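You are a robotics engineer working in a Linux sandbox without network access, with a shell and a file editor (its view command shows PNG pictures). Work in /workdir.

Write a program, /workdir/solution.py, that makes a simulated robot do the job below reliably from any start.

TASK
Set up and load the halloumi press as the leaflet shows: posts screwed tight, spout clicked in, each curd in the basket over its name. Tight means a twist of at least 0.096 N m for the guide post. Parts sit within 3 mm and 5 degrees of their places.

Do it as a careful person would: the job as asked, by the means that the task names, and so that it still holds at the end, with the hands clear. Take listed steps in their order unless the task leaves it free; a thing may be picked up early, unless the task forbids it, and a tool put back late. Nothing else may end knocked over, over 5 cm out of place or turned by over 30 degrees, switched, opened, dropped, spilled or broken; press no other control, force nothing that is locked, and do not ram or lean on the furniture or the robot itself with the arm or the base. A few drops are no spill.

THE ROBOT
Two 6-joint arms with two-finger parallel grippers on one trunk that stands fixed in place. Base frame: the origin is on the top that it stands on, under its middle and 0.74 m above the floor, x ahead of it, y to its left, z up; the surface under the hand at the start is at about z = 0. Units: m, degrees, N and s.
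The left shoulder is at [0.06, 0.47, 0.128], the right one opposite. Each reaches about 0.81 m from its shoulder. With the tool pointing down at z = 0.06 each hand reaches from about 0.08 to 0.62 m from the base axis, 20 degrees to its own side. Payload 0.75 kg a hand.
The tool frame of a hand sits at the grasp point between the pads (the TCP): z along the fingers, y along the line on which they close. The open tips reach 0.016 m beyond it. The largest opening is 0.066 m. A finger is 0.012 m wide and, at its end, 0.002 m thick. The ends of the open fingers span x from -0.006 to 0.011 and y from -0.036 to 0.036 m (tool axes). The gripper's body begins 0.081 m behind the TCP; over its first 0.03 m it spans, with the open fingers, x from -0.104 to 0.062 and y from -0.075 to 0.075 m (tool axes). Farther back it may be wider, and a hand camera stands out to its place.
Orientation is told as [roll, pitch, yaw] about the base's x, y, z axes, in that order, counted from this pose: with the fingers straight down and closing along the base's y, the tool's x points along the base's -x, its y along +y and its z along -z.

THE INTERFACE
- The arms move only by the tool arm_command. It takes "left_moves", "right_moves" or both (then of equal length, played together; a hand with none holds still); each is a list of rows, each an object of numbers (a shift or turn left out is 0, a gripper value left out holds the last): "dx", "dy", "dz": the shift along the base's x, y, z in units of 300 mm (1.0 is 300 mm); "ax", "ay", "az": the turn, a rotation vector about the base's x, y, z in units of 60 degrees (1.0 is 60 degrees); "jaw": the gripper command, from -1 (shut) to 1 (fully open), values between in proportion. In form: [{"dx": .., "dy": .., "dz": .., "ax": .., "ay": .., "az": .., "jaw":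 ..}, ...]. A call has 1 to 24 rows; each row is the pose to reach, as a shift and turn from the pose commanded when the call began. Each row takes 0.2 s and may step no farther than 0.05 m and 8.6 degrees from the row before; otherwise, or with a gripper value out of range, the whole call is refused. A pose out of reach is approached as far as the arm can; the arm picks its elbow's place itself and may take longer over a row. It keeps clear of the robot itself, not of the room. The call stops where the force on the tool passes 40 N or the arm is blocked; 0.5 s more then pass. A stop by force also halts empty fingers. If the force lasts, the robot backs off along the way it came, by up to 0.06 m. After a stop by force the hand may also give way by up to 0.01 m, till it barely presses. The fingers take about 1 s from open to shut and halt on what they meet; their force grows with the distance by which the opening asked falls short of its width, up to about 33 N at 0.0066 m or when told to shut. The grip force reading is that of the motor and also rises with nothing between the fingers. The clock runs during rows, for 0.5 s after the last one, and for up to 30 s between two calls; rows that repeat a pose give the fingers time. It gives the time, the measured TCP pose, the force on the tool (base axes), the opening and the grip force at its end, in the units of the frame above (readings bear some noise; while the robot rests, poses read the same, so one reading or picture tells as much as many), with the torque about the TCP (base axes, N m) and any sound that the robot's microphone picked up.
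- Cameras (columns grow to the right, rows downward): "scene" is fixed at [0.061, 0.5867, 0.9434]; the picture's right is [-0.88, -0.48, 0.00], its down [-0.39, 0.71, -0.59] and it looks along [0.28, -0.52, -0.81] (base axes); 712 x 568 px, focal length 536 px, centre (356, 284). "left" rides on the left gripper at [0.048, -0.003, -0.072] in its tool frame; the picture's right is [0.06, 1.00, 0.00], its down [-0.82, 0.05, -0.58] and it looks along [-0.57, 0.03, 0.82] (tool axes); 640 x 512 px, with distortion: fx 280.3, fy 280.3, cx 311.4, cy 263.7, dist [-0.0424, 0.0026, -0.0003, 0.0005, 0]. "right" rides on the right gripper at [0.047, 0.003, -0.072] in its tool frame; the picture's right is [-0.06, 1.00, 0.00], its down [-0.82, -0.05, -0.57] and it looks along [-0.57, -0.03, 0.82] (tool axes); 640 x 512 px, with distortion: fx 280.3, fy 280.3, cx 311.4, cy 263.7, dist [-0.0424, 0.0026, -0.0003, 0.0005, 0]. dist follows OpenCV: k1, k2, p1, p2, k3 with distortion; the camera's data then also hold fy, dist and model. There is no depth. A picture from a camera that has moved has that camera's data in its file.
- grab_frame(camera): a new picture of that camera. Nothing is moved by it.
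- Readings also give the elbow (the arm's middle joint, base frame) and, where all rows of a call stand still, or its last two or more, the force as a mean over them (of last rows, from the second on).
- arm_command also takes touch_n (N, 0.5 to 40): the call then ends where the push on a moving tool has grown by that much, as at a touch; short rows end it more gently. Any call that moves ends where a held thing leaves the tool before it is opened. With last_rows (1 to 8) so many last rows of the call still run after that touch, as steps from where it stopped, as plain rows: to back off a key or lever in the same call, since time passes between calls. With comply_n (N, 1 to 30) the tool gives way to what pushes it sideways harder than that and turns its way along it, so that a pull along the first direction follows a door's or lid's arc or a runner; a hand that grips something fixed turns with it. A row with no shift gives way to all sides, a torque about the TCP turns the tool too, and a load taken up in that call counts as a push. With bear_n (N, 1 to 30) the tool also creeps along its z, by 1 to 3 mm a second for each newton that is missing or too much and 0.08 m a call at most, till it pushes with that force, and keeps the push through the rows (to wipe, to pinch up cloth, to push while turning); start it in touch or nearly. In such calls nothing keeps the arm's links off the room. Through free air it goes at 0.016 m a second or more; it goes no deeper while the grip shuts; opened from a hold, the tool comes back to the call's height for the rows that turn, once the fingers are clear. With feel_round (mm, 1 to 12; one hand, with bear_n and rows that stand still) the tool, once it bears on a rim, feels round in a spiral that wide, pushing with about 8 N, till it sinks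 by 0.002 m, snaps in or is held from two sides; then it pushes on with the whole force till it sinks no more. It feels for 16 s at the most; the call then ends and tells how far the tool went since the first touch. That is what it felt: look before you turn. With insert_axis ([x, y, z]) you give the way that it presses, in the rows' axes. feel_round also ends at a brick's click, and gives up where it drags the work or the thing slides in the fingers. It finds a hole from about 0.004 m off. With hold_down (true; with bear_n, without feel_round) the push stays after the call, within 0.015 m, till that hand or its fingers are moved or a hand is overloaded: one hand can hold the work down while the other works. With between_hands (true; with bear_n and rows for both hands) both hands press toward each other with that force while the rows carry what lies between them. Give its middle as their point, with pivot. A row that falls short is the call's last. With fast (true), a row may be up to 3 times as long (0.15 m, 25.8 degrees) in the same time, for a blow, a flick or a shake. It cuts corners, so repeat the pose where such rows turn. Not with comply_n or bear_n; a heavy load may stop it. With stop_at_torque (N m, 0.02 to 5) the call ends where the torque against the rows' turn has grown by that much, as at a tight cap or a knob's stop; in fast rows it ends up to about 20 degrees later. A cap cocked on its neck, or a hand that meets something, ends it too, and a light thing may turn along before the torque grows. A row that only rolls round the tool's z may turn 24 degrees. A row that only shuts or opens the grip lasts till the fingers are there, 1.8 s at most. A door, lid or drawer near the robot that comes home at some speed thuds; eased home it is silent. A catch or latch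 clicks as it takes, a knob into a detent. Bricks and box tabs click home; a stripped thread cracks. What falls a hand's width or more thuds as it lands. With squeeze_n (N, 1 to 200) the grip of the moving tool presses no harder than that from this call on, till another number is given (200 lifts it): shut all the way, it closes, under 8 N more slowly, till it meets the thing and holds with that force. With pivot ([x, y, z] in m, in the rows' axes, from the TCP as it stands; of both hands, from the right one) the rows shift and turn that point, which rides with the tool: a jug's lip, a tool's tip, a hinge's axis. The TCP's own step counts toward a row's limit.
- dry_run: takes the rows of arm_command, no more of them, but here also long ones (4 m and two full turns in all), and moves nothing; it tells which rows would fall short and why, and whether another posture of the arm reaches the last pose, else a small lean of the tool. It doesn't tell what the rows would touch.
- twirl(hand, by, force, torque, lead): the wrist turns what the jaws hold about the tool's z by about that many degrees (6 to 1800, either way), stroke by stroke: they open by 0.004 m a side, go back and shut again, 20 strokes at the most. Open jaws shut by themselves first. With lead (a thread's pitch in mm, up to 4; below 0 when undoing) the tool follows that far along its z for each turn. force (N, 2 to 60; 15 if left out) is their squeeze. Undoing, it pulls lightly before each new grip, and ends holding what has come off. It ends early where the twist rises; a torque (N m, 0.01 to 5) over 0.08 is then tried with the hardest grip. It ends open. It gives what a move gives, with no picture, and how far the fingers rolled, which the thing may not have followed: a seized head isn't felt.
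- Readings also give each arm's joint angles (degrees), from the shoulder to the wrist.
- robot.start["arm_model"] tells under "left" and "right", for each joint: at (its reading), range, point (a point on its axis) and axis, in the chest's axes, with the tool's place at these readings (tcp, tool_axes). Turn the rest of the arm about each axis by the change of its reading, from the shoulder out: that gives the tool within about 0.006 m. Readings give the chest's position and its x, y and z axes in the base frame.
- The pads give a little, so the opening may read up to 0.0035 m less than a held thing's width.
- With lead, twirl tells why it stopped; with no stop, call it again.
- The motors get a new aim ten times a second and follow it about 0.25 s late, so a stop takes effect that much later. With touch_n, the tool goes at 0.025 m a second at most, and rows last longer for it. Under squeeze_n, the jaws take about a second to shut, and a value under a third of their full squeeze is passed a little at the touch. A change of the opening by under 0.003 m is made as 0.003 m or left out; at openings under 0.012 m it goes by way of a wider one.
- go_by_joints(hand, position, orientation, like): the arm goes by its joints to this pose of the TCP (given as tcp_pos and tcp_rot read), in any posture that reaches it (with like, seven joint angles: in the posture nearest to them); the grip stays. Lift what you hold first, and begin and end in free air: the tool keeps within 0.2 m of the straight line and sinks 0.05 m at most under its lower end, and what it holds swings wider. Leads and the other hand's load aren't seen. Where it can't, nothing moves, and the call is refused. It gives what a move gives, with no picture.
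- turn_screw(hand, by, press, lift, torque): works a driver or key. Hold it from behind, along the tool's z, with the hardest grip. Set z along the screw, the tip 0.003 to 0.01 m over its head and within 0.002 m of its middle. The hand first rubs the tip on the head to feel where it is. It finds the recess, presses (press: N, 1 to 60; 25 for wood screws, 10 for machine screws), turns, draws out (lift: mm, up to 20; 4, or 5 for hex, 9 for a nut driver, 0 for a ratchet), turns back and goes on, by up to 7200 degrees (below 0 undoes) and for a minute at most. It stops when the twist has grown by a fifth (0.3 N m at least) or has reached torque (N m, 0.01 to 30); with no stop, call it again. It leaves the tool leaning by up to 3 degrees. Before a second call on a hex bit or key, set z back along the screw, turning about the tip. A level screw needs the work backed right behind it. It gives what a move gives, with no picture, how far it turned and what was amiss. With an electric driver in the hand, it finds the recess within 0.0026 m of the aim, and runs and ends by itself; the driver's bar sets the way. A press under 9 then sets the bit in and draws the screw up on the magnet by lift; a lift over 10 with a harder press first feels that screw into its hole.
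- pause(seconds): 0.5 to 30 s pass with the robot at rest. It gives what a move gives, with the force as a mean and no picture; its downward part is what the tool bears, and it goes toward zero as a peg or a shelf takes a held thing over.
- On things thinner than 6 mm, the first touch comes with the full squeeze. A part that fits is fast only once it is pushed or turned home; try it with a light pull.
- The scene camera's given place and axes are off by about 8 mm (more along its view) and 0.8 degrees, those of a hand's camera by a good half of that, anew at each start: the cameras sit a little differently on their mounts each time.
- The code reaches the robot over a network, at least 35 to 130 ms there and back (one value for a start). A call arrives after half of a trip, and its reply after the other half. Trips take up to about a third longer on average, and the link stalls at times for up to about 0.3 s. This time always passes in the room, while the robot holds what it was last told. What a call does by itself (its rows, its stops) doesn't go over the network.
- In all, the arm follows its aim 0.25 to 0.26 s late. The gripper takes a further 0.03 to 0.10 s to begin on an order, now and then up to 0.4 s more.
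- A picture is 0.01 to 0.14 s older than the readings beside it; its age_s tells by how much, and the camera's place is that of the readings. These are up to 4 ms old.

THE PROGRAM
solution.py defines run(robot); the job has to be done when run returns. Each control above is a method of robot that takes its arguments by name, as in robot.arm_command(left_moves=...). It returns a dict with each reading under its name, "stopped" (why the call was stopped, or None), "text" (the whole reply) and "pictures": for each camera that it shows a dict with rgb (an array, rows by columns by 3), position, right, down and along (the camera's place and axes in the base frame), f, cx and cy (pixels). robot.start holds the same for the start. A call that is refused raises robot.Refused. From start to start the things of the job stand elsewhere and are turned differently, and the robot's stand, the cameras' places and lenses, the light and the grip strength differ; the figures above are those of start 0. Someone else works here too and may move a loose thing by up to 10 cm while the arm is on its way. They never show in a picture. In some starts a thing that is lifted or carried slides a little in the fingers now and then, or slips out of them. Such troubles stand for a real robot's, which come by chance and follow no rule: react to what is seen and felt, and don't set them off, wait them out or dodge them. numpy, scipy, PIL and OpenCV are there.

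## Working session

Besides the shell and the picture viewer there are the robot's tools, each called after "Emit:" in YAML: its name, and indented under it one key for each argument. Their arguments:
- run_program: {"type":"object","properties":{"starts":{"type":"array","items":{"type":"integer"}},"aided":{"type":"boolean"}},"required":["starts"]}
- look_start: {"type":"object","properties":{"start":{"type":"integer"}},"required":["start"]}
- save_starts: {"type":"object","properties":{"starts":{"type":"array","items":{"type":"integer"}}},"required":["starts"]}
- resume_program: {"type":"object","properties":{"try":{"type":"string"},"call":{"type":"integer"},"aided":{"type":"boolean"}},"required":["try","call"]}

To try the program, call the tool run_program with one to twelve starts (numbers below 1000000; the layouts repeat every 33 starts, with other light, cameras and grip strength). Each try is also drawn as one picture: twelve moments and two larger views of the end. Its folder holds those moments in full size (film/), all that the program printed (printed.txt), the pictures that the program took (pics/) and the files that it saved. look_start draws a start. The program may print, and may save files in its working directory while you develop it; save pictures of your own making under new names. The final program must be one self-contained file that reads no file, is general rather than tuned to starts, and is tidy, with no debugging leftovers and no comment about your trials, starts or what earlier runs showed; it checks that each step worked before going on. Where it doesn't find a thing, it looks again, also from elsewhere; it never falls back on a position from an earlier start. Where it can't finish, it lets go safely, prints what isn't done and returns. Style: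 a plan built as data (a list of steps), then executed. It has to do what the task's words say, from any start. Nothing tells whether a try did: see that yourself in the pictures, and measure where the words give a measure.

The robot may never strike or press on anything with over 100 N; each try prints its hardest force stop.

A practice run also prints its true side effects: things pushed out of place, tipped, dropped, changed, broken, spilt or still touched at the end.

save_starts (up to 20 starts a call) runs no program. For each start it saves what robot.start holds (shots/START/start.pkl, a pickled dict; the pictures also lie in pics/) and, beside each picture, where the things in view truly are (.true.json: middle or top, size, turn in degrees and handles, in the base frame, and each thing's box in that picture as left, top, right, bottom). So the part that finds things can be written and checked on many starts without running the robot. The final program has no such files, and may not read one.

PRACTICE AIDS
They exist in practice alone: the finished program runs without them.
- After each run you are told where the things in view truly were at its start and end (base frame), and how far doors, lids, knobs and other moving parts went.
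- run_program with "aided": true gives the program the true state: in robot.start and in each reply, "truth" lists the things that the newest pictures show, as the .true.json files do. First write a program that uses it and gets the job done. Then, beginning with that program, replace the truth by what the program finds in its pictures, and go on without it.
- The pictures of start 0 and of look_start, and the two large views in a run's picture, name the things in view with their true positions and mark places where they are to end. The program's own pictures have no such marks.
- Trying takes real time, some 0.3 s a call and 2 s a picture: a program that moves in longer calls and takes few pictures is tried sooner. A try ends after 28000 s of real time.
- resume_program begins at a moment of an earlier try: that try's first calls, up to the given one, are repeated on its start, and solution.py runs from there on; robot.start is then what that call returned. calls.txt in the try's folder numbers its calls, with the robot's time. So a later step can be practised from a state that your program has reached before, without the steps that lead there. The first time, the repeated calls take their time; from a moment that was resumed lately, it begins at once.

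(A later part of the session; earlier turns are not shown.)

```bash
cd /workdir && cat src/a_base.py src/b_shapes.py
```

```text
"""Sets up and loads the halloumi press in the order of its leaflet.

The arms first calibrate themselves from their own pictures. Every part has a
mesh model that is fitted to the edges in those pictures: on the table, in the
fingers and in its place. The job is a list of steps, each one checked by sight.
"""
import contextlib
import functools
import itertools
from dataclasses import dataclass, replace

import cv2
import numpy as np
from scipy import sparse
from scipy.spatial import cKDTree
from scipy.spatial.transform import Rotation

MM = 0.001
DEG = np.pi / 180
UP = np.array([0.0, 0.0, 1.0])
HANDS = ("left", "right")
SIDE = {"left": 1, "right": -1}


class Trouble(Exception):
    """Something did not go as it should, and may be tried again."""


class Defeat(Exception):
    """The job can't be finished."""


# ---------------------------------------------------------------- rigid poses

def turn(vector):
    return Rotation.from_rotvec(vector).as_matrix()


def turn_of(matrix):
    return Rotation.from_matrix(matrix).as_rotvec()


def spinner(axis):
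    """A function that gives the rotations about this axis by an angle or an array of them."""
    cross = np.cross(np.eye(3), axis)
    return lambda a: np.eye(3) + np.multiply.outer(np.sin(a), cross) + np.multiply.outer(1 - np.cos(a), cross @ cross)


about_x, about_y, about_z = map(spinner, np.eye(3))


def pose(position=(0, 0, 0), rotation=np.eye(3)):
    T = np.zeros((*np.broadcast_shapes(np.shape(position)[:-1], rotation.shape[:-2]), 4, 4))
    T[..., :3, :3], T[..., :3, 3], T[..., 3, 3] = rotation, position, 1
    return T


def inverse(T):
    return pose(-T[:3, :3].T @ T[:3, 3], T[:3, :3].T)


def apply(T, points):
    """The points as the pose, or each of several poses, puts them."""
    return np.asarray(points) @ T[..., :3, :3].swapaxes(-1, -2) + (T[:3, 3] if T.ndim == 2 else T[..., None, :3, 3])


def shifted(T, shift):
    return pose(T[..., :3, 3] + shift, T[..., :3, :3])


def nudged(T, twist):
    """T shifted by twist[:3] and turned about its own origin by twist[3:]."""
    return pose(T[:3, 3] + twist[:3], turn(twist[3:]) @ orthonormal(T[:3, :3]))


def twist_between(A, B):
    return np.r_[B[:3, 3] - A[:3, 3], turn_of(B[:3, :3] @ A[:3, :3].T)]


def norm(v):
    return np.linalg.norm(v, axis=-1)


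def unit(v):
    return v / np.maximum(norm(v), 1e-12)[..., None]


def orthonormal(matrix):
    u, _, v = np.linalg.svd(matrix)
    return u @ v


def wrap(angle):
    return (angle + np.pi) % (2 * np.pi) - np.pi


def heading(T):
    return np.arctan2(T[1, 0], T[0, 0])


def lean(T):
    return np.arccos(np.clip(T[..., 2, 2], -1, 1))


def tool_axes(yaw, tilt=0.0):
    """Fingers down, then tilted by tilt toward the compass direction yaw."""
    return about_z(yaw) @ about_y(np.pi - tilt)


# ----------------------------------------------------------------- kinematics

LINKS = np.array([[0, 0, 0], [0, 0, 0], [0.05955, 0, 0.3], [0, 0, 0.2], [0, 0, 0.1], [0, 0, 0.1047]])
TCP_BEYOND_ROLL = 0.095
JOINT_LOW = np.array([-120, -95, 29, -130, 18, -166]) * DEG
JOINT_HIGH = np.array([120, 66, 165, 130, 120, 166]) * DEG


def forward(shoulder, q):
    """The tool pose, and each joint's point and axis, for one set of angles or many."""
    R, p, points, axes = about_z(0 * q[..., 0]), shoulder, [], []
    for i, link in enumerate(LINKS):
        bends = i in (1, 2, 4)
        p = p + R @ link
        points.append(p)
        axes.append(R[..., 1 if bends else 2])
        R = R @ (about_y if bends else about_z)(q[..., i])
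    return pose(p + R[..., 2] * TCP_BEYOND_ROLL, R), np.stack(points, -2), np.stack(axes, -2)


def backward(shoulder, T, least_elbow=0.0):
    """Joint angles with the elbow up and the wrist unflipped. Out of reach, the hand falls short."""
    wrist = T[..., :3, 3] - T[..., :3, 2] * (LINKS[5, 2] + TCP_BEYOND_ROLL) - shoulder
    upper, fore, crook = norm(LINKS[2]), LINKS[3, 2] + LINKS[4, 2], np.arctan2(LINKS[2, 0], LINKS[2, 2])
    bend = np.arccos(np.clip((norm(wrist) ** 2 - upper ** 2 - fore ** 2) / (2 * upper * fore), -1, 1))
    bend = np.maximum(bend, least_elbow - crook)
    waist = np.arctan2(wrist[..., 1], wrist[..., 0])
    lift = (np.arctan2(norm(wrist[..., :2]), wrist[..., 2]) - crook
            - np.arctan2(fore * np.sin(bend), upper + fore * np.cos(bend)))
    W = (about_z(waist) @ about_y(lift + bend + crook)).swapaxes(-1, -2) @ T[..., :3, :3]
    return np.stack([waist, lift, bend + crook, np.arctan2(W[..., 1, 2], W[..., 0, 2]),
                     lean(W), np.arctan2(W[..., 2, 1], -W[..., 2, 0])], -1)


def within_limits(q, grace=0.0):
    return bool(((JOINT_LOW - grace < q) & (q < JOINT_HIGH + grace)).all())


# --------------------------------------------------------------------- shapes
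# A shape is a list of lofts: stacks of closed rings of points, in millimetres.

def lathe(profile, x=0.0, y=0.0, sides=32):
    """A round body from (radius, height) pairs, bottom first and up the outside."""
    a = np.arange(sides) * 2 * np.pi / sides
    return np.array([np.c_[x + r * np.cos(a), y + r * np.sin(a), np.full(sides, z)] for r, z in profile])


def solid(*rings):
    """A convex body between anticlockwise rings, closed at both ends."""
    rings = np.array(rings, float)
    ends = [np.broadcast_to(ring.mean(0), ring.shape) for ring in (rings[0], rings[-1])]
    return np.array([ends[0], *rings, ends[1]])


def prism(outline, z0, z1):
    return solid(*[[(x, y, z) for x, y in outline] for z in (z0, z1)])


def box(x0, x1, y0, y1, z0, z1):
    return prism([(x0, y0), (x1, y0), (x1, y1), (x0, y1)], z0, z1)


def hoop(inner, outer, z0, z1, x=0.0, y=0.0):
    return lathe([(outer, z0), (outer, z1), (inner, z1), (inner, z0)], x, y, 24)


def mirrored(loft):
    return loft[:, ::-1] * [1, -1, 1]


class Shape:
    """Triangles (what it hides), edge samples (what it looks like) and skin points (what it touches).
    The true edges may stray from the samples by its roughness."""

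    def __init__(self, lofts, step=2.0, grain=3.0, rough=0.15):
        self.lofts = [rings.reshape(-1, 3) * MM for rings in lofts]
        triangles, edges = [], []
        for rings in lofts:
            ahead = np.roll(rings, -1, 1)
            a, b, c, d = rings[:-1], ahead[:-1], ahead[1:], rings[1:]
            normal = unit(np.cross(c - a, d - b))
            triangles += [np.stack([a, b, c], 2), np.stack([a, c, d], 2)]
            padded = np.concatenate([-normal[:1], normal, -normal[-1:]])
            edges.append(np.stack([rings, ahead, padded[:-1], padded[1:]], 2).reshape(-1, 4, 3))
            walls = slice(int(np.ptp(rings[0], axis=0).max() == 0),
                          len(a) - int(np.ptp(rings[-1], axis=0).max() == 0))
            edges.append(np.stack([a, d, np.roll(normal, 1, 1), normal], 2)[walls].reshape(-1, 4, 3))
        triangles = np.concatenate([t.reshape(-1, 3, 3) for t in triangles])
        area = norm(np.cross(triangles[:, 1] - triangles[:, 0], triangles[:, 2] - triangles[:, 0])) / 2
        self.triangles = triangles[area > 1e-6] * MM

        edges = np.concatenate(edges)
        count = np.ceil(norm(edges[:, 1] - edges[:, 0]) / step).astype(int)
        share = np.concatenate([(np.arange(n) + 0.5) / max(n, 1) for n in count])[:, None]
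        edges = np.repeat(edges, count, 0)
        self.points = (edges[:, 0] * (1 - share) + edges[:, 1] * share) * MM
        self.tangents = unit(edges[:, 1] - edges[:, 0])
        self.normals = edges[:, 2:]
        self.crease = (self.normals[:, 0] * self.normals[:, 1]).sum(1) < 0.7
        self.rough = np.full(len(edges), rough * MM)

        rng = np.random.default_rng(0)
        chosen = rng.choice(len(area), int(6 * area.sum() / grain ** 2), p=area / area.sum())
        skin = np.einsum("nk,nkd->nd", rng.dirichlet([1, 1, 1], len(chosen)), triangles[chosen])
        skin = np.vstack([self.points[self.crease] / MM, skin])
        self.skin = skin[np.unique(np.floor(skin / grain), axis=0, return_index=True)[1]] * MM
        corners = self.triangles.reshape(-1, 3)
        self.centre = (corners.min(0) + corners.max(0)) / 2
        self.radius = norm(corners - self.centre).max()


# The board's frame: origin on the table under the middle of its top, x away from the names.
DECK = 86
FRONT = -49.5
RING_Y = (99, 33, -33, -99)
NAME_Y = {99: 99, 33: 42}
STUD_Y = 157
STUD_TOP = 95.5
CUP_SEAT = (-105, 0, 8.7)
CRADLE_SEAT = (FRONT - 1.1, 0, 66.5)
PEG_Y = 66
PEG_TOP = 55
BEAM_TOP = 16
POST_LENGTH, POST_WIDTH = 125, 18
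CURD_HEIGHT = 44
BASKET_FLOOR = 3.7
FOLLOWER_HEIGHT = 30
SLATE_TOP = 5.3

SPOUT_WALLS = [box(0, 21.4, 9.2, 11.8, 2, 16), prism([(21.4, 9.2), (49, 4.5), (49, 6.7), (21.4, 11.8)], 2, 10)]
BOARD_SIDES = [box(-59.5, 59.5, 130, 159.5, 0, 61), box(-70, FRONT, 13.2, 16.4, 66.5, 71.5),
               lathe([(3.7, DECK), (3.7, STUD_TOP), (0, STUD_TOP)], 0, STUD_Y, 16)]
SHAPES = {
    "board": Shape([box(FRONT, -FRONT, -179.7, 179.7, 61, DECK), box(-139, -39.5, -34, 34, 0, 7.5),
                    box(-39.5, -8.5, -130, 130, 0, 7), box(-70, FRONT, -16.4, 16.4, 59, 66.5),
                    hoop(24.1, 28.1, 7.5, 13, CUP_SEAT[0]), *[hoop(27, 31.7, DECK, 90.4, 0, y) for y in RING_Y],
                    *BOARD_SIDES, *map(mirrored, BOARD_SIDES)], step=3),
    "beam": Shape([box(-18, 18, -176, 176, 0, BEAM_TOP),
                   *[lathe([(10, BEAM_TOP), (10, BEAM_TOP - 0.5)], 0, y, 24) for y in (-STUD_Y, STUD_Y)],
                   *[lathe([(6, BEAM_TOP), (6, 50), (3.7, PEG_TOP), (0, PEG_TOP)], 0, y, 16) for y in (-PEG_Y, PEG_Y)]]),
    "post": Shape([lathe([(0, 0), (15.5, 0), (15.5, 12), (9, 12), (9, 115), (6, POST_LENGTH), (0, POST_LENGTH)])]),
    "cup": Shape([lathe([(0, 0), (22.8, 0), (26.2, 46), (23, 46), (20.7, 5), (20, 3.6), (18.6, 3), (0, 3)])], rough=0.3),
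    "spout": Shape([prism([(0, -11.8), (21.4, -11.8), (49, -6.7), (49, 6.7), (21.4, 11.8), (0, 11.8)], 0, 2),
                    *SPOUT_WALLS, *map(mirrored, SPOUT_WALLS)], step=1.5, grain=2),
    "basket": Shape([lathe([(0, 0), (24.9, 0), (29, 35.8), (26.1, 35.8), (22.9, 6), (22.2, 4.4), (20.7, BASKET_FLOOR),
                            (0, BASKET_FLOOR)])], rough=0.6),
    "curd": Shape([lathe([(0, 0), (18, 0), (19.4, 0.4), (20.4, 1.4), (20.9, 2.8), (24.3, 41.5), (24, 42.8), (23.1, 43.7),
                          (21.8, CURD_HEIGHT), (0, CURD_HEIGHT)])]),
    "follower": Shape([lathe([(0, 0), (23.3, 0), (23.3, 7.8), (8.8, 7.8), (8.8, FOLLOWER_HEIGHT), (0, FOLLOWER_HEIGHT)])]),
    "weight": Shape([lathe([(6.5, 0), (24.8, 0), (24.8, 29.8), (6.5, 29.8), (6.5, 0)])]),
    "leaflet": Shape([solid([(0, -210, 4), (3, -210, 4), (3, 210, 4), (0, 210, 4)],
                            [(148, -210, 266), (151, -210, 266), (151, 210, 266), (148, 210, 266)]),
                      box(3, 160, -210, 210, 0, 4)], step=6, grain=6),
    "slate": Shape([box(-165, 165, -33.6, 33.6, 0, SLATE_TOP)], step=4, grain=4),
}

# The robot's own bases and pole; one finger in the tool's axes, its gripping face at y = 0; the gripper's body.
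FIXTURES = Shape([*[lathe([(103, 0), (103, 170), (0, 170)], 60, y) for y in (-470, 470)],
                  lathe([(58, 0), (58, 45), (40, 45), (40, 110), (30, 110), (30, 700), (0, 700)], -18)], step=5, grain=5)
FINGER_BLADE = solid([(-28, 7, -56), (19, 7, -56), (11, 31, -56), (-16, 31, -56)],
                     [(-16, 4, -25), (15, 4, -25), (10.5, 31, -25), (-6, 16, -25)],
                     [(-2, 0, 15.4), (7, 0, 17.9), (7, 2, 17.9), (-2, 2, 15.4)])
FINGER_ROOT = box(-30, 26, 7, 42, -81, -42)
FINGERS = {1: Shape([FINGER_BLADE, FINGER_ROOT], step=4, grain=5),
           -1: Shape([mirrored(FINGER_BLADE), mirrored(FINGER_ROOT)], step=4, grain=5)}
GRIPPER_BODY = Shape([box(-30, 26, -76, 76, -104, -81), box(-108, -30, -25, 25, -130, -81), box(26, 64, -9, 9, -93, -70),
                      lathe([(0, -220), (48, -220), (48, -135), (32, -104)], sides=12)], step=8, grain=12)
```

```bash
cd /workdir && cat src/c_sight.py src/d_arm.py
```

```text
# ------------------------------------------------------- pictures and fitting

OPPONENT = np.array([[0.3, 0.5, 0.2], [1.2, -1.2, 0.0], [0.5, 0.5, -1.0]], np.float32)
TINT = np.array([[0.3, 0.5, 0.2], [1, -1, 0], [0, 1, -1]], np.float32)
NEAR_PLANE = 0.01


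@dataclass(eq=False)
class Thing:
    kind: str
    pose: np.ndarray
    flavour: str = ""
    placed: bool = False
    lost: bool = False

    @property
    def shape(self):
        return SHAPES[self.kind]

    @property
    def centre(self):
        return apply(self.pose, self.shape.centre)

    @property
    def marks(self):
        """A few points spread over it."""
        return apply(self.pose, self.shape.skin[::40])

    @property
    def turns(self):
        """Whether a turn about the upright changes its look."""
        return self.kind in ("beam", "spout") or lean(self.pose) % np.pi > 45 * DEG


class Assembly:
    """The edges and triangles of things that move as one, in the frame of the first."""

    def __init__(self, things):
        parts = [(thing.shape, inverse(things[0].pose) @ thing.pose) for thing in things]
        self.points = np.concatenate([apply(T, shape.points) for shape, T in parts])
        self.triangles = np.concatenate([apply(T, shape.triangles) for shape, T in parts])
        self.tangents = np.concatenate([shape.tangents @ T[:3, :3].T for shape, T in parts])
        self.normals = np.concatenate([shape.normals @ T[:3, :3].T for shape, T in parts])
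        self.crease = np.concatenate([shape.crease for shape, _ in parts])
        self.rough = np.concatenate([shape.rough for shape, _ in parts])
        self.centre = things[0].shape.centre
        self.radius = norm(self.points - self.centre).max()


class View:
    """One picture of a hand's camera. Its place follows the arm's present calibration."""

    def __init__(self, arm, picture, told_pose):
        self.arm, self.told_pose, self.opening, self.rgb = arm, told_pose, arm.opening, picture["rgb"]
        self.focal = np.array([picture["f"], picture.get("fy", picture["f"])])
        self.centre = np.array([picture["cx"], picture["cy"]])
        self.dist = np.array(picture.get("dist", np.zeros(5)), float)
        self.size = np.array(self.rgb.shape[1::-1])
        self.colour = cv2.GaussianBlur(self.rgb.astype(np.float32), (0, 0), 0.6) @ OPPONENT.T
        self.locate()

    def locate(self):
        self.reading = backward(self.arm.told_shoulder, self.told_pose @ inverse(self.arm.told_mount))
        self.stand_at(self.arm.tool_at(self.reading + self.arm.offsets))

    def stand_at(self, tool):
        self.tool, self.pose = tool, tool @ self.arm.mount
        self.eye = self.pose[:3, 3]

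    def project(self, points):
        local = (points - self.eye) @ self.pose[:3, :3]
        flat = local[..., :2] / np.maximum(local[..., 2:], 1e-3)
        x, y = np.moveaxis(flat.clip(-2.2, 2.2), -1, 0)
        r = x * x + y * y
        k1, k2, p1, p2, k3 = self.dist
        gain = 1 + r * (k1 + r * (k2 + r * k3))
        return np.stack([x * gain + 2 * p1 * x * y + p2 * (r + 2 * x * x),
                         y * gain + 2 * p2 * x * y + p1 * (r + 2 * y * y)], -1) * self.focal + self.centre

    def undistort(self, pixels):
        K = np.array([[self.focal[0], 0, self.centre[0]], [0, self.focal[1], self.centre[1]], [0, 0, 1]])
        return cv2.undistortPoints(np.asarray(pixels, float).reshape(-1, 1, 2), K, self.dist)[:, 0]

    def inside(self, pixels, border=4):
        return ((pixels > border) & (pixels < self.size - 1 - border)).all(-1)

    def sample(self, pixels, image=None):
        image = self.colour if image is None else image
        return cv2.remap(image, pixels.astype(np.float32), None, cv2.INTER_LINEAR, borderMode=cv2.BORDER_REPLICATE)

    def finger_poses(self):
        return {side: self.tool @ pose((0, side * self.opening / 2, 0)) for side in FINGERS}

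    def clear_mask(self):
        """1 where the fingers don't cover the picture."""
        mask = np.ones(self.rgb.shape[:2], np.uint8)
        for side, T in self.finger_poses().items():
            for loft in FINGERS[side].lofts:
                cv2.fillConvexPoly(mask, cv2.convexHull(self.project(apply(T, loft)).astype(np.int32)), 0)
        return cv2.erode(mask, np.ones((7, 7), np.uint8))

    def shows(self, points):
        """The pixels of a grid of points, and whether each lies in the picture, clear of the fingers."""
        pixels = self.project(points)
        ahead = (points - self.eye) @ self.pose[:3, 2] > NEAR_PLANE
        return pixels, ahead & self.inside(pixels) & (self.sample(pixels, self.clear_mask()) > 0)

    def tint(self, pixels):
        """Lightness, redness and yellowness, against those of the table top."""
        return np.log(self.sample(pixels, self.rgb).astype(np.float32) + 10) @ TINT.T - self.arm.table_tint

    def hidden(self, points, bodies):
        """Which points lie behind one of the bodies, given as (shape, pose)."""
        rays = points - self.eye
        reach = norm(rays)
        rays = rays / reach[:, None]
        hidden = np.zeros(len(points), bool)
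        for shape, T in bodies:
            middle = apply(T, shape.centre) - self.eye
            along = (rays @ middle).clip(0, reach)
            near = np.flatnonzero(norm(middle - rays * along[:, None]) < shape.radius)
            if len(near):
                corners = apply(T, shape.triangles) - self.eye
                sides = np.cross(corners, np.roll(corners, -1, 1))
                volume = (sides[:, 0] * corners[:, 2]).sum(1)
                sides, volume = sides[volume < 0], volume[volume < 0]
                share = (rays[near] @ sides.reshape(-1, 3).T).reshape(len(near), -1, 3)
                hit = (share <= 0).all(2) & (share.sum(2) * (reach[near, None] - MM) < volume)
                hidden[near] |= hit.any(1)
        return hidden

    def outline(self, shape, T, others=(), most=400):
        """Indices of the shape's edge samples that this picture should show."""
        facing = np.einsum("nkd,nd->nk", shape.normals, apply(inverse(T), self.eye) - shape.points) > 0
        index = np.flatnonzero((facing[:, 0] != facing[:, 1]) | (shape.crease & facing.any(1)))
        points = apply(T, shape.points[index])
        index = index[self.inside(self.project(points)) & ((points - self.eye) @ self.pose[:3, 2] > NEAR_PLANE)]
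        index = index[::1 + len(index) // (2 * most)]
        bodies = [(shape, T), *[(FINGERS[s], F) for s, F in self.finger_poses().items()],
                  *[(other.shape, other.pose) for other in others]]
        return index[~self.hidden(apply(T, shape.points[index]), bodies)]

    def across(self, points, tangents):
        """Pixels of edge samples, the edges' normals there, and pixels moved along these per metre."""
        pixels = self.project(points)
        slopes = np.stack([self.project(points + 1e-4 * axis) - pixels for axis in np.eye(3)], -1) / 1e-4
        normals = unit(np.einsum("nkd,nd->nk", slopes, tangents))[:, ::-1] * [1, -1]
        return pixels, normals, np.einsum("nk,nkd->nd", normals, slopes)

    def edge_strength(self, pixels, normals, reach):
        """Edge contrast, in 0..1, at half-pixel steps from -reach to reach across each edge."""
        steps = np.arange(-2 * reach - 2, 2 * reach + 3) / 2
        line = pixels[:, None] + normals[:, None] * steps[:, None]
        along = normals[:, None, ::-1] * [1.2, -1.2]
        profile = (self.sample(line - along) + self.sample(line) + self.sample(line + along)) / 3
        slope = norm(profile[:, 3:-1] - profile[:, 1:-3]) / (profile[:, 2:-2, 0] + 30)
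        return slope / (slope + 0.06)

    def find_edges(self, pixels, normals, reach):
        """The offset of the nearest clear edge across each sample, and its contrast."""
        strength = self.edge_strength(pixels, normals, reach)
        left, mid, right = strength[:, :-2], strength[:, 1:-1], strength[:, 2:]
        offsets = np.arange(1 - 2 * reach, 2 * reach) / 2
        merit = ((mid >= left) & (mid > right)) * mid ** 2 * np.exp(-(offsets / reach) ** 2)
        pick = np.arange(len(pixels)), merit.argmax(1)
        fine = (left - right)[pick] / np.minimum(4 * (left - 2 * mid + right)[pick], -1e-6)
        return offsets[pick[1]] + fine.clip(-0.25, 0.25), mid[pick] * (merit[pick] > 0)


def lattice(play, radius, most=6000):
    """Evenly spaced twists from minus to plus each column of play, and the step between them at that radius."""
    sizes, step = norm(play[:3].T) + radius * norm(play[3:].T), 0.8 * MM
    while np.prod(2 * np.rint(sizes / step) + 1) > most:
        step *= 1.1
    steps = [np.arange(-n, n + 1) / max(n, 1) for n in np.rint(sizes / step)]
    return np.stack(np.meshgrid(*steps), -1).reshape(-1, 6) @ play.T, step


def search(shape, T, views, play, others):
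    """The nudge of T, within the play, that lays the most edges on edges in the pictures."""
    twists, step = lattice(play, 0.6 * shape.radius)
    scores = np.zeros(len(twists))
    for view in views:
        index = view.outline(shape, T, others, 120)
        if len(index) < 10:
            continue
        points = apply(T, shape.points[index])
        pixels, normals, slopes = view.across(points, shape.tangents[index] @ T[:3, :3].T)
        moves = twists @ np.c_[slopes, np.cross(points - T[:3, 3], slopes)].T
        reach = int(min(np.abs(moves).max(), 60)) + 2
        width = 1 + 2 * int(np.median(norm(slopes) * (step / 2 + shape.rough[index])))
        strength = cv2.blur(cv2.dilate(view.edge_strength(pixels, normals, reach), np.ones((1, width))), (width + 2, 1))
        steps = np.rint(2 * (moves + reach)).astype(int).clip(0, 4 * reach)
        scores += strength[np.arange(len(index)), steps].sum(1)
    return nudged(T, twists[scores.argmax()])


def refine(shape, T, views, prior, doubt, others):
    """Least-squares fit of the pose to the pictures' edges, starting from T.

    The columns of doubt are the twists by which the prior pose may be off.
    Gives the pose and the share of the expected edges that were found there.
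    """
    stiffness = np.linalg.inv(doubt @ doubt.T + 1e-12 * np.eye(6))
    for round_, reach in enumerate((4, 3, 2, 2)):
        if round_ % 2 == 0:
            outlines = [view.outline(shape, T, others) for view in views]
        if sum(map(len, outlines)) < 15:
            return T, 0.0
        samples = []
        for view, index in zip(views, outlines):
            if len(index):
                points = apply(T, shape.points[index])
                pixels, normals, slopes = view.across(points, shape.tangents[index] @ T[:3, :3].T)
                stray = shape.rough[index] * norm(slopes)
                samples.append((np.c_[slopes, np.cross(points - T[:3, 3], slopes)], stray,
                                *view.find_edges(pixels, normals, reach + round(np.median(stray)))))
        rows, stray, offsets, contrast = map(np.concatenate, zip(*samples))
        step, error = np.zeros(6), twist_between(T, prior)
        for _ in range(4):
            miss = offsets - rows @ step
            weight = contrast ** 2 / (1 + 4 * stray ** 2) / (1 + (miss / (0.3 * reach + 2 * stray)) ** 2) ** 2
            step = np.linalg.solve((rows.T * weight) @ rows + stiffness,
                                   (rows.T * weight) @ offsets + stiffness @ error)
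        T = nudged(T, step)
        found = float(np.mean((np.abs(miss) < np.hypot(1, 1.5 * stray)) * np.clip(contrast / 0.4, 0, 1) ** 2))
    return T, found


def best_fit(shape, T, views, doubt, plays, others):
    """The fit within the doubt round T, or one within a wider play where that comes out clearly better."""
    best = refine(shape, T, views, T, doubt, others)
    for play in plays:
        wider = refine(shape, search(shape, T, views, play, others), views, T, np.c_[doubt, play / 3], others)
        if wider[1] > best[1] + 0.04:
            best = wider
    return best


def spread_of(x=0.0, y=0.0, z=0.0, roll=0.0, pitch=0.0, yaw=0.0, axes=np.eye(3), pivot=np.zeros(3)):
    """Twists, as columns, of so many millimetres along the axes and degrees about them, round the pivot."""
    twists = np.block([[axes, np.cross(pivot, axes.T).T], [np.zeros((3, 3)), axes]])
    return twists * np.r_[np.array([x, y, z]) * MM, np.array([roll, pitch, yaw]) * DEG]


# ----------------------------------------------------------------------- arms

WEIGHTS = 9.81 * np.array([0, 0, 0.86, 0, 0.51, 0.65])
COMPLIANCE = np.array([0, 0.17, 0.15, 0.6, 0.4, 0]) * DEG
FRICTION = np.array([0.27, 0.2, 0.25, 0.03, 0.08, 0.05]) * DEG
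FRICTION_PER_SAG = 0.3
WAKE_UP = np.array([0, 0, 0, 0, 0, 0.9]) * DEG
WIDEST = 0.066
ROW_SHIFT, ROW_TURN = 0.03, 6 * DEG
PATH_ROWS = 18


def camera_pose(picture):
    return pose(picture["position"], orthonormal(np.c_[picture["right"], picture["down"], picture["along"]]))


class Arm:
    """One arm, in true angles and poses. Its moves make up for the sag and friction of its joints."""

    def __init__(self, robot, hand):
        model, chest = robot.start["arm_model"][hand], np.array(robot.start["chest position"])
        self.robot, self.hand = robot, hand
        self.shoulder = self.told_shoulder = np.round(chest + model["point"][1], 3)
        self.offsets, self.load, self.jaw, self.mounts_seen = np.zeros(6), 0.0, WIDEST, []
        self.friction, self.table_tint = FRICTION, np.zeros(3, np.float32)
        self.cargo, self.held, self.shunned, self.clicked = None, None, [], False
        self.read(robot.start)
        self.mount = self.told_mount = inverse(self.tool) @ camera_pose(robot.start["pictures"][hand])
        self.command = self.reading + self.sag(self.reading)

    def read(self, reply):
        axes = Rotation.from_euler("xyz", reply[self.hand + "_tcp_rot"], degrees=True).as_matrix() @ tool_axes(0)
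        self.reading = backward(self.told_shoulder, pose(reply[self.hand + "_tcp_pos"], axes))
        self.opening = reply[self.hand + "_gripper_width"]
        self.reply = reply
        if self.cargo:
            self.cargo.pose = self.tool @ self.held

    def hold(self, thing):
        """From now on the thing's pose rides with the tool."""
        self.cargo, self.held = thing, inverse(self.tool) @ thing.pose

    @property
    def cargo_skin(self):
        return apply(self.held, self.cargo.shape.skin[::3]) if self.cargo else np.zeros((0, 3))

    @property
    def q(self):
        return self.reading + self.offsets

    @property
    def tool(self):
        return self.tool_at(self.q)

    def tool_at(self, q):
        return forward(self.shoulder, q)[0]

    def line(self, A, B):
        """Joint angles along the straight line from A to B, or None where it leaves the arm's reach."""
        twist = twist_between(A, B)
        count = 2 + int(max(norm(twist[:3]) / 0.008, norm(twist[3:]) / (3 * DEG)))
        path = np.array([backward(self.shoulder, nudged(A, twist * share)) for share in np.linspace(0, 1, count)])
        return path if within_limits(path[1:], 5 * DEG) and np.abs(np.diff(path, axis=0)).max() < 30 * DEG else None

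    @property
    def holding(self):
        return self.jaw == 0 and self.opening > 5 * MM

    @property
    def twist(self):
        """The torque on the tool about the upright, with the joints' friction."""
        return self.reply[self.hand + "_moment"][2]

    def sag(self, q):
        """By how much the command has to lead the joints so that they bear the arm and its load."""
        T, points, axes = forward(self.shoulder, q)
        levers = np.cross(axes[:, None], np.vstack([points, T[:3, 3]]) - points[:, None])[..., 2]
        return COMPLIANCE * (np.triu(levers) @ np.r_[WEIGHTS, self.load])

    def send(self, commands, **options):
        start, rows = forward(self.shoulder, self.command)[0], []
        jump = twist_between(start, forward(self.shoulder, commands[0])[0])
        lead_in = np.linspace(self.command, commands[0], 2 + int(norm(jump[:3]) / 0.04 + norm(jump[3:]) / (8 * DEG)))
        for command in [*lead_in[1:], *commands[1:]]:
            twist = twist_between(start, forward(self.shoulder, command)[0]) / np.repeat([0.3, 60 * DEG], 3)
            rows.append(dict(zip(("dx", "dy", "dz", "ax", "ay", "az"), twist.tolist()), jaw=2 * self.jaw / WIDEST - 1))
        try:
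            self.read(self.robot.arm_command(**{self.hand + "_moves": rows}, **options))
        except self.robot.Refused as refusal:
            raise Trouble(f"a move of the {self.hand} arm was refused: {refusal}")
        self.command = commands[-1]
        self.clicked |= any(sound in self.reply["text"] for sound in ("snap", "click"))
        if self.reply["stopped"] or "out of reach" in self.reply["text"]:
            self.command = self.reading + self.sag(self.reading)
            self.balk(self.reply["stopped"] or "out of reach")

    def balk(self, reason):
        """Gives up a move. Unless that is for a lost load, later plans shun the posture."""
        if "left the tool" not in reason:
            self.shunned.append(self.q)
        raise Trouble(f"the {self.hand} arm was stopped: {reason}")

    def relax(self):
        self.send([self.reading + self.sag(self.reading)] * 2)

    def drive(self, targets, free=True, relax=True):
        """One call through the targets. After a move through free air, the miss corrects the next commands."""
        start, targets, way, commands = self.reading, targets - self.offsets, np.zeros(6), []
        for q, step in zip(targets, np.diff([start, *targets], axis=0)):
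            way, sag = np.where(np.abs(step) > 0.01 * DEG, np.sign(step), way), self.sag(q)
            commands.append(q + sag + way * (self.friction + FRICTION_PER_SAG * np.abs(sag)))
        rest = targets[-1] + sag
        self.send(commands + [commands[-1] + WAKE_UP, commands[-1] - WAKE_UP, rest + WAKE_UP, rest] * relax)
        if free:
            miss, slid = (targets[-1] - self.reading).clip(-DEG, DEG), np.abs(targets[-1] - start) > DEG
            self.command = self.command - 0.4 * np.abs(way) * miss
            self.friction = np.clip(self.friction + 0.1 * slid * way * miss, 0, 3 * FRICTION)

    def follow(self, path, pace=1.0, free=True):
        """Runs along a path of joint angles, easing in and out."""
        path = np.array(path)
        tools = [self.tool_at(q) for q in path]
        twists = np.array([twist_between(a, b) for a, b in zip(tools, tools[1:])])
        rows = np.maximum(norm(twists[:, :3]) / ROW_SHIFT, norm(twists[:, 3:]) / ROW_TURN)
        clock = np.r_[0, np.cumsum(rows / pace + 1e-6)]
        calls = int(clock[-1] / (PATH_ROWS - 3)) + 1
        span = clock[-1] / calls
        speeds = np.ones(int(span) + 1) if span < 2 else np.r_[0.3, 0.7, np.ones(int(span) - 1), 0.6, 0.25, 0.08]
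        for call in range(calls):
            times = span * (call + np.cumsum(speeds) / speeds.sum())
            self.drive(np.array([np.interp(times, clock, joint) for joint in path.T]).T, free)

    def glide(self, T, pace=1.0, free=True):
        path = self.line(self.tool, T)
        if path is None:
            raise Trouble(f"the {self.hand} arm has no straight way there")
        self.follow(path, pace, free)

    def miss(self, T, tip):
        """The twist that would take the tool to T, with its shift measured at the tip, a point of the tool."""
        return twist_between(self.tool @ pose(tip), T @ pose(tip))

    def inch(self, T, tip, arc, free=True):
        """A step of a few millimetres. The wrist stands in for the sticky waist and elbow where it can."""
        tool, points, axes = forward(self.shoulder, self.q)
        weights = np.repeat([1, 0.02], 3)
        slopes, miss = np.c_[np.cross(axes, apply(tool, tip) - points), axes], self.miss(T, tip)
        for moving in ([1, 3, 4, 5], [0, 1, 3, 4, 5], [1, 2, 3, 4, 5], [0, 1, 2, 3, 4, 5]):
            step = np.zeros(6)
            step[moving] = np.linalg.lstsq((slopes[moving] * weights).T, miss * weights, rcond=1e-3)[0]
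            if norm((miss - step @ slopes)[3:]) < 0.75 * arc:
                break
        self.drive(self.q + step * [[0.6], [1]], free)

    def settle(self, T, tip, within=0.8 * MM, arc=1.2 * DEG):
        """Corrects the pose in free air till the tip is off by no more than that, or twice as much in height."""
        for attempt in range(9):
            miss, lenience = self.miss(T, tip), 1.2 ** max(attempt - 3, 0)
            off = norm(miss[:3] * [1, 1, 0.5])
            if off < within * lenience and norm(miss[3:]) < arc * lenience:
                return
            if attempt >= 3 and off > 4 * MM:
                break
            if norm(miss[:3]) > 6 * MM or norm(miss[3:]) > 3 * DEG:
                self.glide(T, 0.3)
            else:
                self.inch(T, tip, arc)
        self.relax()
        self.balk("it is held up")

    def grip(self, opening, squeeze=200):
        self.jaw = float(np.clip(opening, 0, WIDEST))
        self.send([self.command] * 3, squeeze_n=squeeze)

    def press(self, force):
        """Bears down where the tool stands, harder and harder, till a click has been heard."""
        q, load = self.q, self.load
        try:
            for self.load in -np.arange(10, force + 1, 5):
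                if not self.clicked:
                    self.drive(q[None], free=False)
        finally:
            self.load = load

    def look(self):
        picture = self.robot.grab_frame(camera=self.hand)["pictures"][self.hand]
        told_tool = forward(self.told_shoulder, self.reading)[0]
        self.mounts_seen.append(inverse(told_tool) @ camera_pose(picture))
        return View(self, picture, camera_pose(picture))
```

```bash
cd /workdir && cat src/e_calibration.py src/f_finding.py
```

```text
# ---------------------------------------------------------------- calibration
# Joint offsets and camera mounts, by bundle adjustment of features that several pictures share.

ARM_DOUBT = np.r_[[2 * DEG] * 6, [8 * MM] * 3, [0.5 * DEG] * 3]
PICTURE_DOUBT = np.repeat([0.2 * MM, 0.03 * DEG], 3)
TABLE_DOUBT = 3 * MM


def features_of(view):
    sift = cv2.SIFT_create(1500, contrastThreshold=0.015, enable_precise_upscale=True)
    marks, looks = sift.detectAndCompute(cv2.cvtColor(view.rgb, cv2.COLOR_RGB2GRAY), view.clear_mask())
    if len(marks) < 2:
        return np.zeros((2, 2)), np.zeros((2, 128), np.float32)
    return view.undistort([mark.pt for mark in marks]), np.sqrt(looks / looks.sum(1, keepdims=True))


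def matches_between(first, second):
    distance = np.sqrt(2 - 2 * (first[1] @ second[1].T).clip(0, 1))
    nearest, ranked = distance.argmin(1), np.partition(distance, 1, axis=1)
    mutual = distance.argmin(0)[nearest] == np.arange(len(nearest))
    kept = np.flatnonzero(mutual & (ranked[:, 0] < 0.8 * ranked[:, 1]))
    if len(kept) >= 15:
        agree = cv2.findEssentialMat(first[0][kept], second[0][nearest[kept]], np.eye(3), cv2.USAC_MAGSAC, 0.999, 0.003)[1]
        if agree is not None and agree.sum() >= 15:
            return np.c_[kept, nearest[kept]][agree[:, 0] > 0]
    return np.zeros((0, 2), int)


def feature_tracks(views):
    """For each sighting of a shared feature: the picture, the feature, and its ray in the camera's axes."""
    features = [features_of(view) for view in views]
    first = np.cumsum([0] + [len(rays) for rays, _ in features])
    stances = np.array([np.r_[view.eye + 0.2 * view.pose[:3, 2], 0.1 * view.pose[:3, 2]] for view in views])
    pairs = {tuple(sorted((i, j))) for i, stance in enumerate(stances) for j in norm(stances - stance).argsort()[1:15]}
    links = np.vstack([matches_between(features[i], features[j]) + first[[i, j]] for i, j in sorted(pairs)])
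    graph = sparse.coo_matrix((np.ones(len(links)), links.T), shape=(first[-1],) * 2)
    track = sparse.csgraph.connected_components(graph, directed=False)[1]
    picture = np.repeat(np.arange(len(views)), np.diff(first))
    sightings = np.bincount(track)
    pictures = np.bincount(np.unique(np.c_[track, picture], axis=0)[:, 0])
    kept = ((sightings >= 2) & (sightings == pictures))[track]
    rays = np.vstack([rays for rays, _ in features])
    return picture[kept], np.unique(track[kept], return_inverse=True)[1], rays[kept]


def sums_by(index, values):
    sums = np.zeros((index.max() + 1, *values.shape[1:]))
    np.add.at(sums, index, values)
    return sums


def triangulate(cameras, track, rays):
    ways = unit(np.einsum("nij,nj->ni", cameras[:, :3, :3], np.c_[rays, np.ones(len(rays))]))
    across = np.eye(3) - ways[:, :, None] * ways[:, None]
    return np.linalg.solve(sums_by(track, across) + 1e-9 * np.eye(3), sums_by(track, across @ cameras[:, :3, 3:]))[..., 0]


def calibrate(arms, views):
    """Sets each arm's offsets and mount, with the table at z = 0. Gives the median error in pixels."""
    for arm in arms:
        seen = [twist_between(arm.told_mount, mount) for mount in arm.mounts_seen]
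        arm.told_mount = nudged(arm.told_mount, np.median(seen, 0))
    for view in views:
        view.locate()
    picture, track, rays = feature_tracks(views)
    doubt = np.r_[np.tile(ARM_DOUBT, len(arms)), np.tile(PICTURE_DOUBT, len(views)), TABLE_DOUBT]
    errors, size = np.zeros(len(doubt)), 6 * len(views)
    for k, arm in enumerate(arms):
        errors[12 * k:12 * k + 12] = np.r_[arm.offsets, twist_between(arm.told_mount, arm.mount)]
    for round_, scale in enumerate([30, 20, 10, 10, 5, 5, 3, 2, 1, 1, 0.6, 0.5, 0.5, 0.5, 0.5, 0.5]):
        cameras, chain = [], np.c_[np.zeros((size, 12 * len(arms))), np.eye(size), np.arange(size) % 6 == 2]
        for i, view in enumerate(views):
            at = 12 * arms.index(view.arm)
            tool, points, axes = forward(view.arm.told_shoulder + errors[-1] * UP, view.reading + errors[at:at + 6])
            camera = tool @ nudged(view.arm.told_mount, errors[at + 6:at + 12])
            cameras.append(nudged(camera, errors[12 * len(arms) + 6 * i:][:6]))
            chain[6 * i:6 * i + 6, at:at + 12] = np.c_[np.c_[np.cross(axes, camera[:3, 3] - points), axes].T,
                                                       np.kron(np.eye(2), tool[:3, :3])]
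        cameras = np.array(cameras)[picture]
        if round_ in (0, 2, 4, 6):
            marks = triangulate(cameras, track, rays)
        reach = marks[track] - cameras[:, :3, 3]
        local = np.einsum("nji,nj->ni", cameras[:, :3, :3], reach)
        depth = local[:, 2:].clip(0.02)
        miss = (local[:, :2] / depth - rays) * views[0].focal
        weight = ((0.04 < depth) & (depth < 1.5)) / np.hypot(1, norm(miss)[:, None] / scale) / max(0.6 * scale, 0.3)
        by_mark = np.concatenate([np.broadcast_to(np.eye(2), (len(rays), 2, 2)), -(local[:, :2] / depth)[..., None]], 2)
        by_mark = by_mark @ cameras[:, :3, :3].transpose(0, 2, 1) * (weight * views[0].focal / depth)[..., None]
        slopes = np.concatenate([-by_mark, np.cross(by_mark, reach[:, None]), by_mark], 2)
        columns = np.c_[6 * picture[:, None] + np.arange(6), size + 3 * track[:, None] + np.arange(3)]
        jacobian = sparse.csr_matrix((slopes.ravel(), np.repeat(columns, 2, 0).ravel(), np.arange(2 * len(rays) + 1) * 9))
        hessian, gradient = (jacobian.T @ jacobian).tocsr(), jacobian.T @ (miss * weight).ravel()
        blocks = sums_by(track, by_mark.transpose(0, 2, 1) @ by_mark) + 100 * np.eye(3)
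        if round_ >= 10:
            height = marks[:, 2]
            sure = (np.linalg.inv(blocks)[:, 2, 2] < (2 * MM) ** 2) & (np.abs(height) < (8 if round_ < 13 else 3) * MM)
            pull = sure / (MM ** 2 + height ** 2)
            blocks[:, 2, 2] += pull
            gradient[size + 2::3] += pull * height
        loose = sparse.bsr_matrix((np.linalg.inv(blocks), np.arange(len(marks)), np.arange(len(marks) + 1))).tocsr()
        coupling = hessian[:size, size:]
        reduced = (hessian[:size, :size] - coupling @ loose @ coupling.T).toarray()
        step = -np.linalg.solve(chain.T @ reduced @ chain + np.diag(doubt ** -2),
                                chain.T @ (gradient[:size] - coupling @ (loose @ gradient[size:])) + errors / doubt ** 2)
        errors += step
        marks -= (loose @ (gradient[size:] + coupling.T @ (chain @ step))).reshape(-1, 3)
    for k, arm in enumerate(arms):
        arm.offsets, arm.mount = errors[12 * k:12 * k + 6], nudged(arm.told_mount, errors[12 * k + 6:12 * k + 12])
        arm.shoulder = arm.told_shoulder + errors[-1] * UP
    for view in views:
        view.locate()
    return float(np.median(norm(miss)))


# -------------------------------------------------------------------- finding

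@dataclass
class Looks:
    """How a kind of thing rests on the table and shows from above."""
    count: int
    rest: np.ndarray
    levels: tuple
    yaws: np.ndarray
    play: dict
    tints: list


def yaws_of(step, span=360):
    return np.arange(0, span, step) * DEG


LYING_POST = pose((0, 0, 16.4 * MM), about_y(93.9 * DEG))
CURD_TINTS = {"plain": (0.5, -0.23, -0.31), "mint": (0.45, -0.29, -0.08), "chilli": (0.35, 0.03, -0.02)}
LOOKS = {
    "board": Looks(1, pose(), (88, 10), yaws_of(3), dict(x=8, y=8, yaw=3), [(0.17, 0, 0.08)]),
    "leaflet": Looks(1, pose(), (4,), np.arange(-30, 31, 3) * DEG, dict(x=8, y=30, yaw=3), [(0.5, -0.23, -0.31)]),
    "slate": Looks(1, pose(), (4,), yaws_of(3, 180), dict(x=8, y=6, yaw=3), [(-0.25, -0.25, -0.38)]),
    "beam": Looks(1, pose(), (15,), yaws_of(3, 180), dict(x=5, y=8, yaw=2), [(-0.2, 0.04, -0.14)]),
    "curd": Looks(4, pose(), (45,), yaws_of(360), dict(x=5, y=5), list(CURD_TINTS.values())),
    "cup": Looks(1, pose(), (45,), yaws_of(360), dict(x=5, y=5), [(-0.1, -0.2, -0.3)]),
    "weight": Looks(2, pose(), (32,), yaws_of(360), dict(x=5, y=5), [(-0.55, -0.18, -0.29)]),
    "basket": Looks(4, pose(), (32,), yaws_of(360), dict(x=5, y=5), [(-0.3, -0.09, 0.1)]),
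    "follower": Looks(4, pose(), (10, 32), yaws_of(360), dict(x=5, y=5), [(0.22, -0.05, 0.05)]),
    "post": Looks(2, LYING_POST, (15,), yaws_of(6), dict(x=8, y=5, z=1, pitch=1, yaw=5), [(0.0, 0.02, 0.18)]),
    "spout": Looks(1, pose(), (10,), yaws_of(10), dict(x=5, y=5, yaw=8),
                   [(-0.5, 0.36, 0.2), (-0.2, 0.25, 0.1), (0.3, 0.15, 0.0), (0.45, -0.15, -0.2)]),
}
TINT_SPREAD = np.array([0.3, 0.08, 0.1], np.float32)
CELL = 2.5 * MM
LEAST_MERIT = {"leaflet": 0.2, "slate": 0.3, "board": 0.3, "spout": 0.65}
TABLE_TOP = np.array([[-0.05, -0.72], [0.84, 0.72]])


def likeness(tint, kinds):
    """From 0 to 1: how like one of these tints, and how unlike the table's, each tint is."""
    own, table = [np.min([(((tint - np.float32(kind)) / TINT_SPREAD) ** 2).sum(-1) for kind in group], 0)
                  for group in (kinds, [(-0.15, 0, 0), (0.1, 0, 0)])]
    return (table + 0.2) / (table + 0.6) / (1 + own / 4) ** 2


def learn_table_tint(arm, views):
    grid = np.stack(np.meshgrid(np.arange(0.1, 0.7, 0.02), np.arange(-0.6, 0.6, 0.02), [0.0]), -1)[:, :, 0]
    tints = []
    for view in views:
        pixels, shown = view.shows(grid)
        tints.append(view.tint(pixels)[shown & (norm(grid - view.eye) < 0.5)])
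    arm.table_tint = arm.table_tint + np.median(np.vstack(tints), 0)


class TopView:
    """The pictures laid over each other on level planes, in which only edges at that height coincide."""

    def __init__(self, views, area, screens=()):
        self.views, self.corner, self.screens, self.levels = views, area[0], screens, {}
        self.grid = np.stack(np.meshgrid(*[np.arange(*ends, CELL) for ends in area.T]), -1)

    def shadow(self, view, height):
        """Where the screens hide the plane at this height."""
        mask = np.zeros(self.grid.shape[:2], np.uint8)
        for screen in self.screens:
            for loft in screen.shape.lofts:
                corners = apply(screen.pose, loft) - view.eye
                depth = view.eye[2] - height
                if corners[:, 2].max() > -depth:
                    cast = view.eye[:2] + corners[:, :2] * depth / (-corners[:, 2:]).clip(0.02, depth)
                    cv2.fillConvexPoly(mask, cv2.convexHull(((cast - self.corner) / CELL).astype(np.int32)), 1)
        return mask > 0

    def level(self, millimetres):
        """The mean tint, and the mean edge strength as a vector of twice the edge's angle."""
        if millimetres not in self.levels:
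            points = np.dstack([self.grid, np.full(self.grid.shape[:2], millimetres * MM)]).astype(np.float32)
            sums = np.zeros((*points.shape[:2], 6), np.float32)
            for view in self.views:
                pixels, shown = view.shows(points)
                rays = (view.eye - points).astype(np.float32)
                weight = (shown & ~self.shadow(view, millimetres * MM)) * (rays[..., 2] / (rays ** 2).sum(2) ** 1.5) ** 2
                colour = view.sample(pixels)
                dx, dy = [cv2.Sobel(colour, -1, *axis, scale=0.125) / (colour[..., :1] + 30) for axis in ((1, 0), (0, 1))]
                edge = np.dstack([(dx * dx - dy * dy).sum(2), 2 * (dx * dy).sum(2)])
                edge /= norm(edge)[..., None] + 0.03 ** 2
                sums += np.dstack([view.tint(pixels), edge, np.ones_like(weight)]) * weight[..., None]
            means = sums[..., :5] / (sums[..., 5:] + 1)
            self.levels[millimetres] = means[..., :3], cv2.GaussianBlur(means[..., 3:], (0, 0), 0.8)
        return self.levels[millimetres]

    def candidates(self, kind, count, rest=None):
        """The poses at which the kind's outline and tint match best."""
        shape, looks = SHAPES[kind], LOOKS[kind]
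        rest = looks.rest if rest is None else rest
        facing = shape.normals @ rest[2, :3] > 0.05
        shown = (facing[:, 0] != facing[:, 1]) | (shape.crease & facing.any(1))
        points, tangents = apply(rest, shape.points[shown]), shape.tangents[shown] @ rest[:3, :3].T
        gaps = np.abs(points[:, 2:] - np.array(looks.levels) * MM)
        shown = (gaps.min(1) < 9 * MM) & (np.abs(tangents[:, 2]) < 0.7)
        points, tangents, level = points[shown], tangents[shown], gaps.argmin(1)[shown]
        skin = apply(rest, shape.skin)
        skin = skin[np.abs(skin[:, 2] - looks.levels[0] * MM) < 25 * MM]
        middle = skin.mean(0) * [1, 1, 0]
        half = int(norm((np.vstack([points, skin]) - middle)[:, :2]).max() / CELL) + 2

        def correlate(image, places, weights, yaw):
            kernel = np.zeros((2 * half + 1, 2 * half + 1), np.float32)
            cells = np.rint((places - middle) @ about_z(yaw).T / CELL).astype(int) + half
            np.add.at(kernel, (cells[:, 1], cells[:, 0]), weights)
            return cv2.filter2D(image, -1, kernel, borderType=cv2.BORDER_CONSTANT)

        tint = likeness(self.level(looks.levels[0])[0], looks.tints)
        best, best_yaw = np.zeros((2, *tint.shape))
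        for yaw in looks.yaws:
            angles = 2 * (np.arctan2(tangents[:, 1], tangents[:, 0]) + yaw) + np.pi
            edges = sum(correlate(self.level(height)[1][..., i], points[level == k], wave(angles[level == k]), yaw)
                        for k, height in enumerate(looks.levels) for i, wave in enumerate((np.cos, np.sin)))
            score = edges / len(points) * (0.2 + correlate(tint, skin, 1 / len(skin), yaw))
            best, best_yaw = np.maximum(best, score), np.where(score > best, yaw, best_yaw)
        poses = []
        for _ in range(count):
            cell = np.unravel_index(best.argmax(), best.shape)
            for flip in (0, np.pi)[:1 + (kind in ("post", "spout"))]:
                poses.append(pose((*self.grid[cell], 0), about_z(best_yaw[cell] + flip)) @ shifted(rest, -middle))
            best[norm(self.grid - self.grid[cell]) < 0.02] = 0
        return poses


def nearest_views(views, point, count):
    shown = [view for view in views if view.shows(point[None, None])[1].all()]
    return sorted(shown, key=lambda view: norm(view.eye - point))[:count]


def tints_of(thing, views, others=()):
    """Tints of the thing's skin where the pictures show it."""
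    skin = apply(thing.pose, thing.shape.skin[::1 + len(thing.shape.skin) // 400])
    tints = [np.zeros((0, 3))]
    for view in views:
        pixels, shown = view.shows(skin[None])
        shown &= ~view.hidden(skin, [(body.shape, body.pose) for body in (thing, *others)])
        tints.append(view.tint(pixels)[shown])
    return np.vstack(tints)


def merit_of(thing, found, views, others):
    """How well a fitted thing matches the pictures, by the share of its edges that was found and by its tint."""
    tints = tints_of(thing, views, others)
    return found * (0.7 + likeness(tints, LOOKS[thing.kind].tints).mean()) if len(tints) else 0.0


def flavour_of(curd, views, others):
    _, red, yellow = tints_of(curd, nearest_views(views, curd.centre, 4), others).T
    if len(red) == 0:
        return curd.flavour
    return "mint" if np.percentile(yellow - red, 80) > 0.16 else "chilli" if np.percentile(red, 80) > 0.03 else "plain"


def name_patch(board, y):
    """A grid of points over the name under the ring at y."""
    across, up = np.meshgrid(np.sign(y) * NAME_Y[abs(y)] + np.arange(-21, 21, 0.5), np.arange(66, 79, 0.5))
    return apply(board.pose, np.dstack([np.full(up.shape, FRONT), across, up]) * MM)


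def redness_of_ink(patch, view):
    """How much redder the letters in the patch are than the wood round them."""
    tints = view.tint(view.project(patch)).reshape(-1, 3)
    dark, light = np.array_split(tints[tints[:, 0].argsort()], 4)[::3]
    ink = dark.mean(0) - light.mean(0)
    return ink[1] / max(-ink[0], 0.2)


def share_on_slate(kind, T, others):
    """How much of the thing's underside lies over the slate."""
    skin = apply(T, SHAPES[kind].skin)
    underside = skin[skin[:, 2] < skin[:, 2].min() + 8 * MM]
    return max([np.mean((np.abs(apply(inverse(slate.pose), underside)) < slate.shape.skin.max(0) + 2 * MM)[:, :2].all(1))
                for slate in others if slate.kind == "slate"], default=0.0)


def fit_on_table(kind, T, views, others=()):
    """The thing fitted to the pictures near this pose, and how well it matches them."""
    shape, looks = SHAPES[kind], LOOKS[kind]
    views = nearest_views(views, apply(T, shape.centre), 8 if shape.radius > 0.1 else 4)
    play = looks.play | (dict(z=4, roll=14, pitch=14) if 0 < share_on_slate(kind, T, others) < 0.65 else {})
    spread = spread_of(**play, axes=about_z(heading(T @ inverse(looks.rest))), pivot=T[:3, :3] @ shape.centre)
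    T = search(shape, T, views, spread, others)
    T, found = refine(shape, T, views, T, spread / 2, others)
    thing = Thing(kind, T)
    return thing, merit_of(thing, found, views, others)


def overlaps(thing, other):
    """Whether the two would take up much the same place on the table."""
    if "slate" in (thing.kind, other.kind) or norm(thing.centre - other.centre) > thing.shape.radius + other.shape.radius:
        return False
    small, large = sorted((thing, other), key=lambda body: body.shape.radius)
    gaps = cKDTree(apply(large.pose, large.shape.skin)[:, :2]).query(apply(small.pose, small.shape.skin)[:, :2])[0]
    return np.mean(gaps < 3 * MM) > 0.4


def find_things(views, wanted, known, area=TABLE_TOP):
    """Looks for the wanted numbers of each kind among the known things. Gives those that it is sure of."""
    screens = [thing for thing in known if thing.kind in ("board", "leaflet", "slate")]
    top, fits, found = TopView(views, area, screens), [], []
    for kind, count in wanted.items():
        for T in top.candidates(kind, count + 4):
            raised = SLATE_TOP * MM * min(1, 2 * share_on_slate(kind, T, screens))
            fits.append(fit_on_table(kind, shifted(T, raised * UP), views, screens))
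    for thing, merit in sorted(fits, key=lambda fit: -fit[1]):
        taken = sum(other.kind == thing.kind for other in found) == wanted[thing.kind]
        if merit > LEAST_MERIT.get(thing.kind, 0.45) and not taken and not any(overlaps(thing, other) for other in known + found):
            found.append(thing)
    for curd in (thing for thing in found if thing.kind == "curd"):
        curd.flavour = flavour_of(curd, views, [other for other in known + found if other is not curd])
    return found
```

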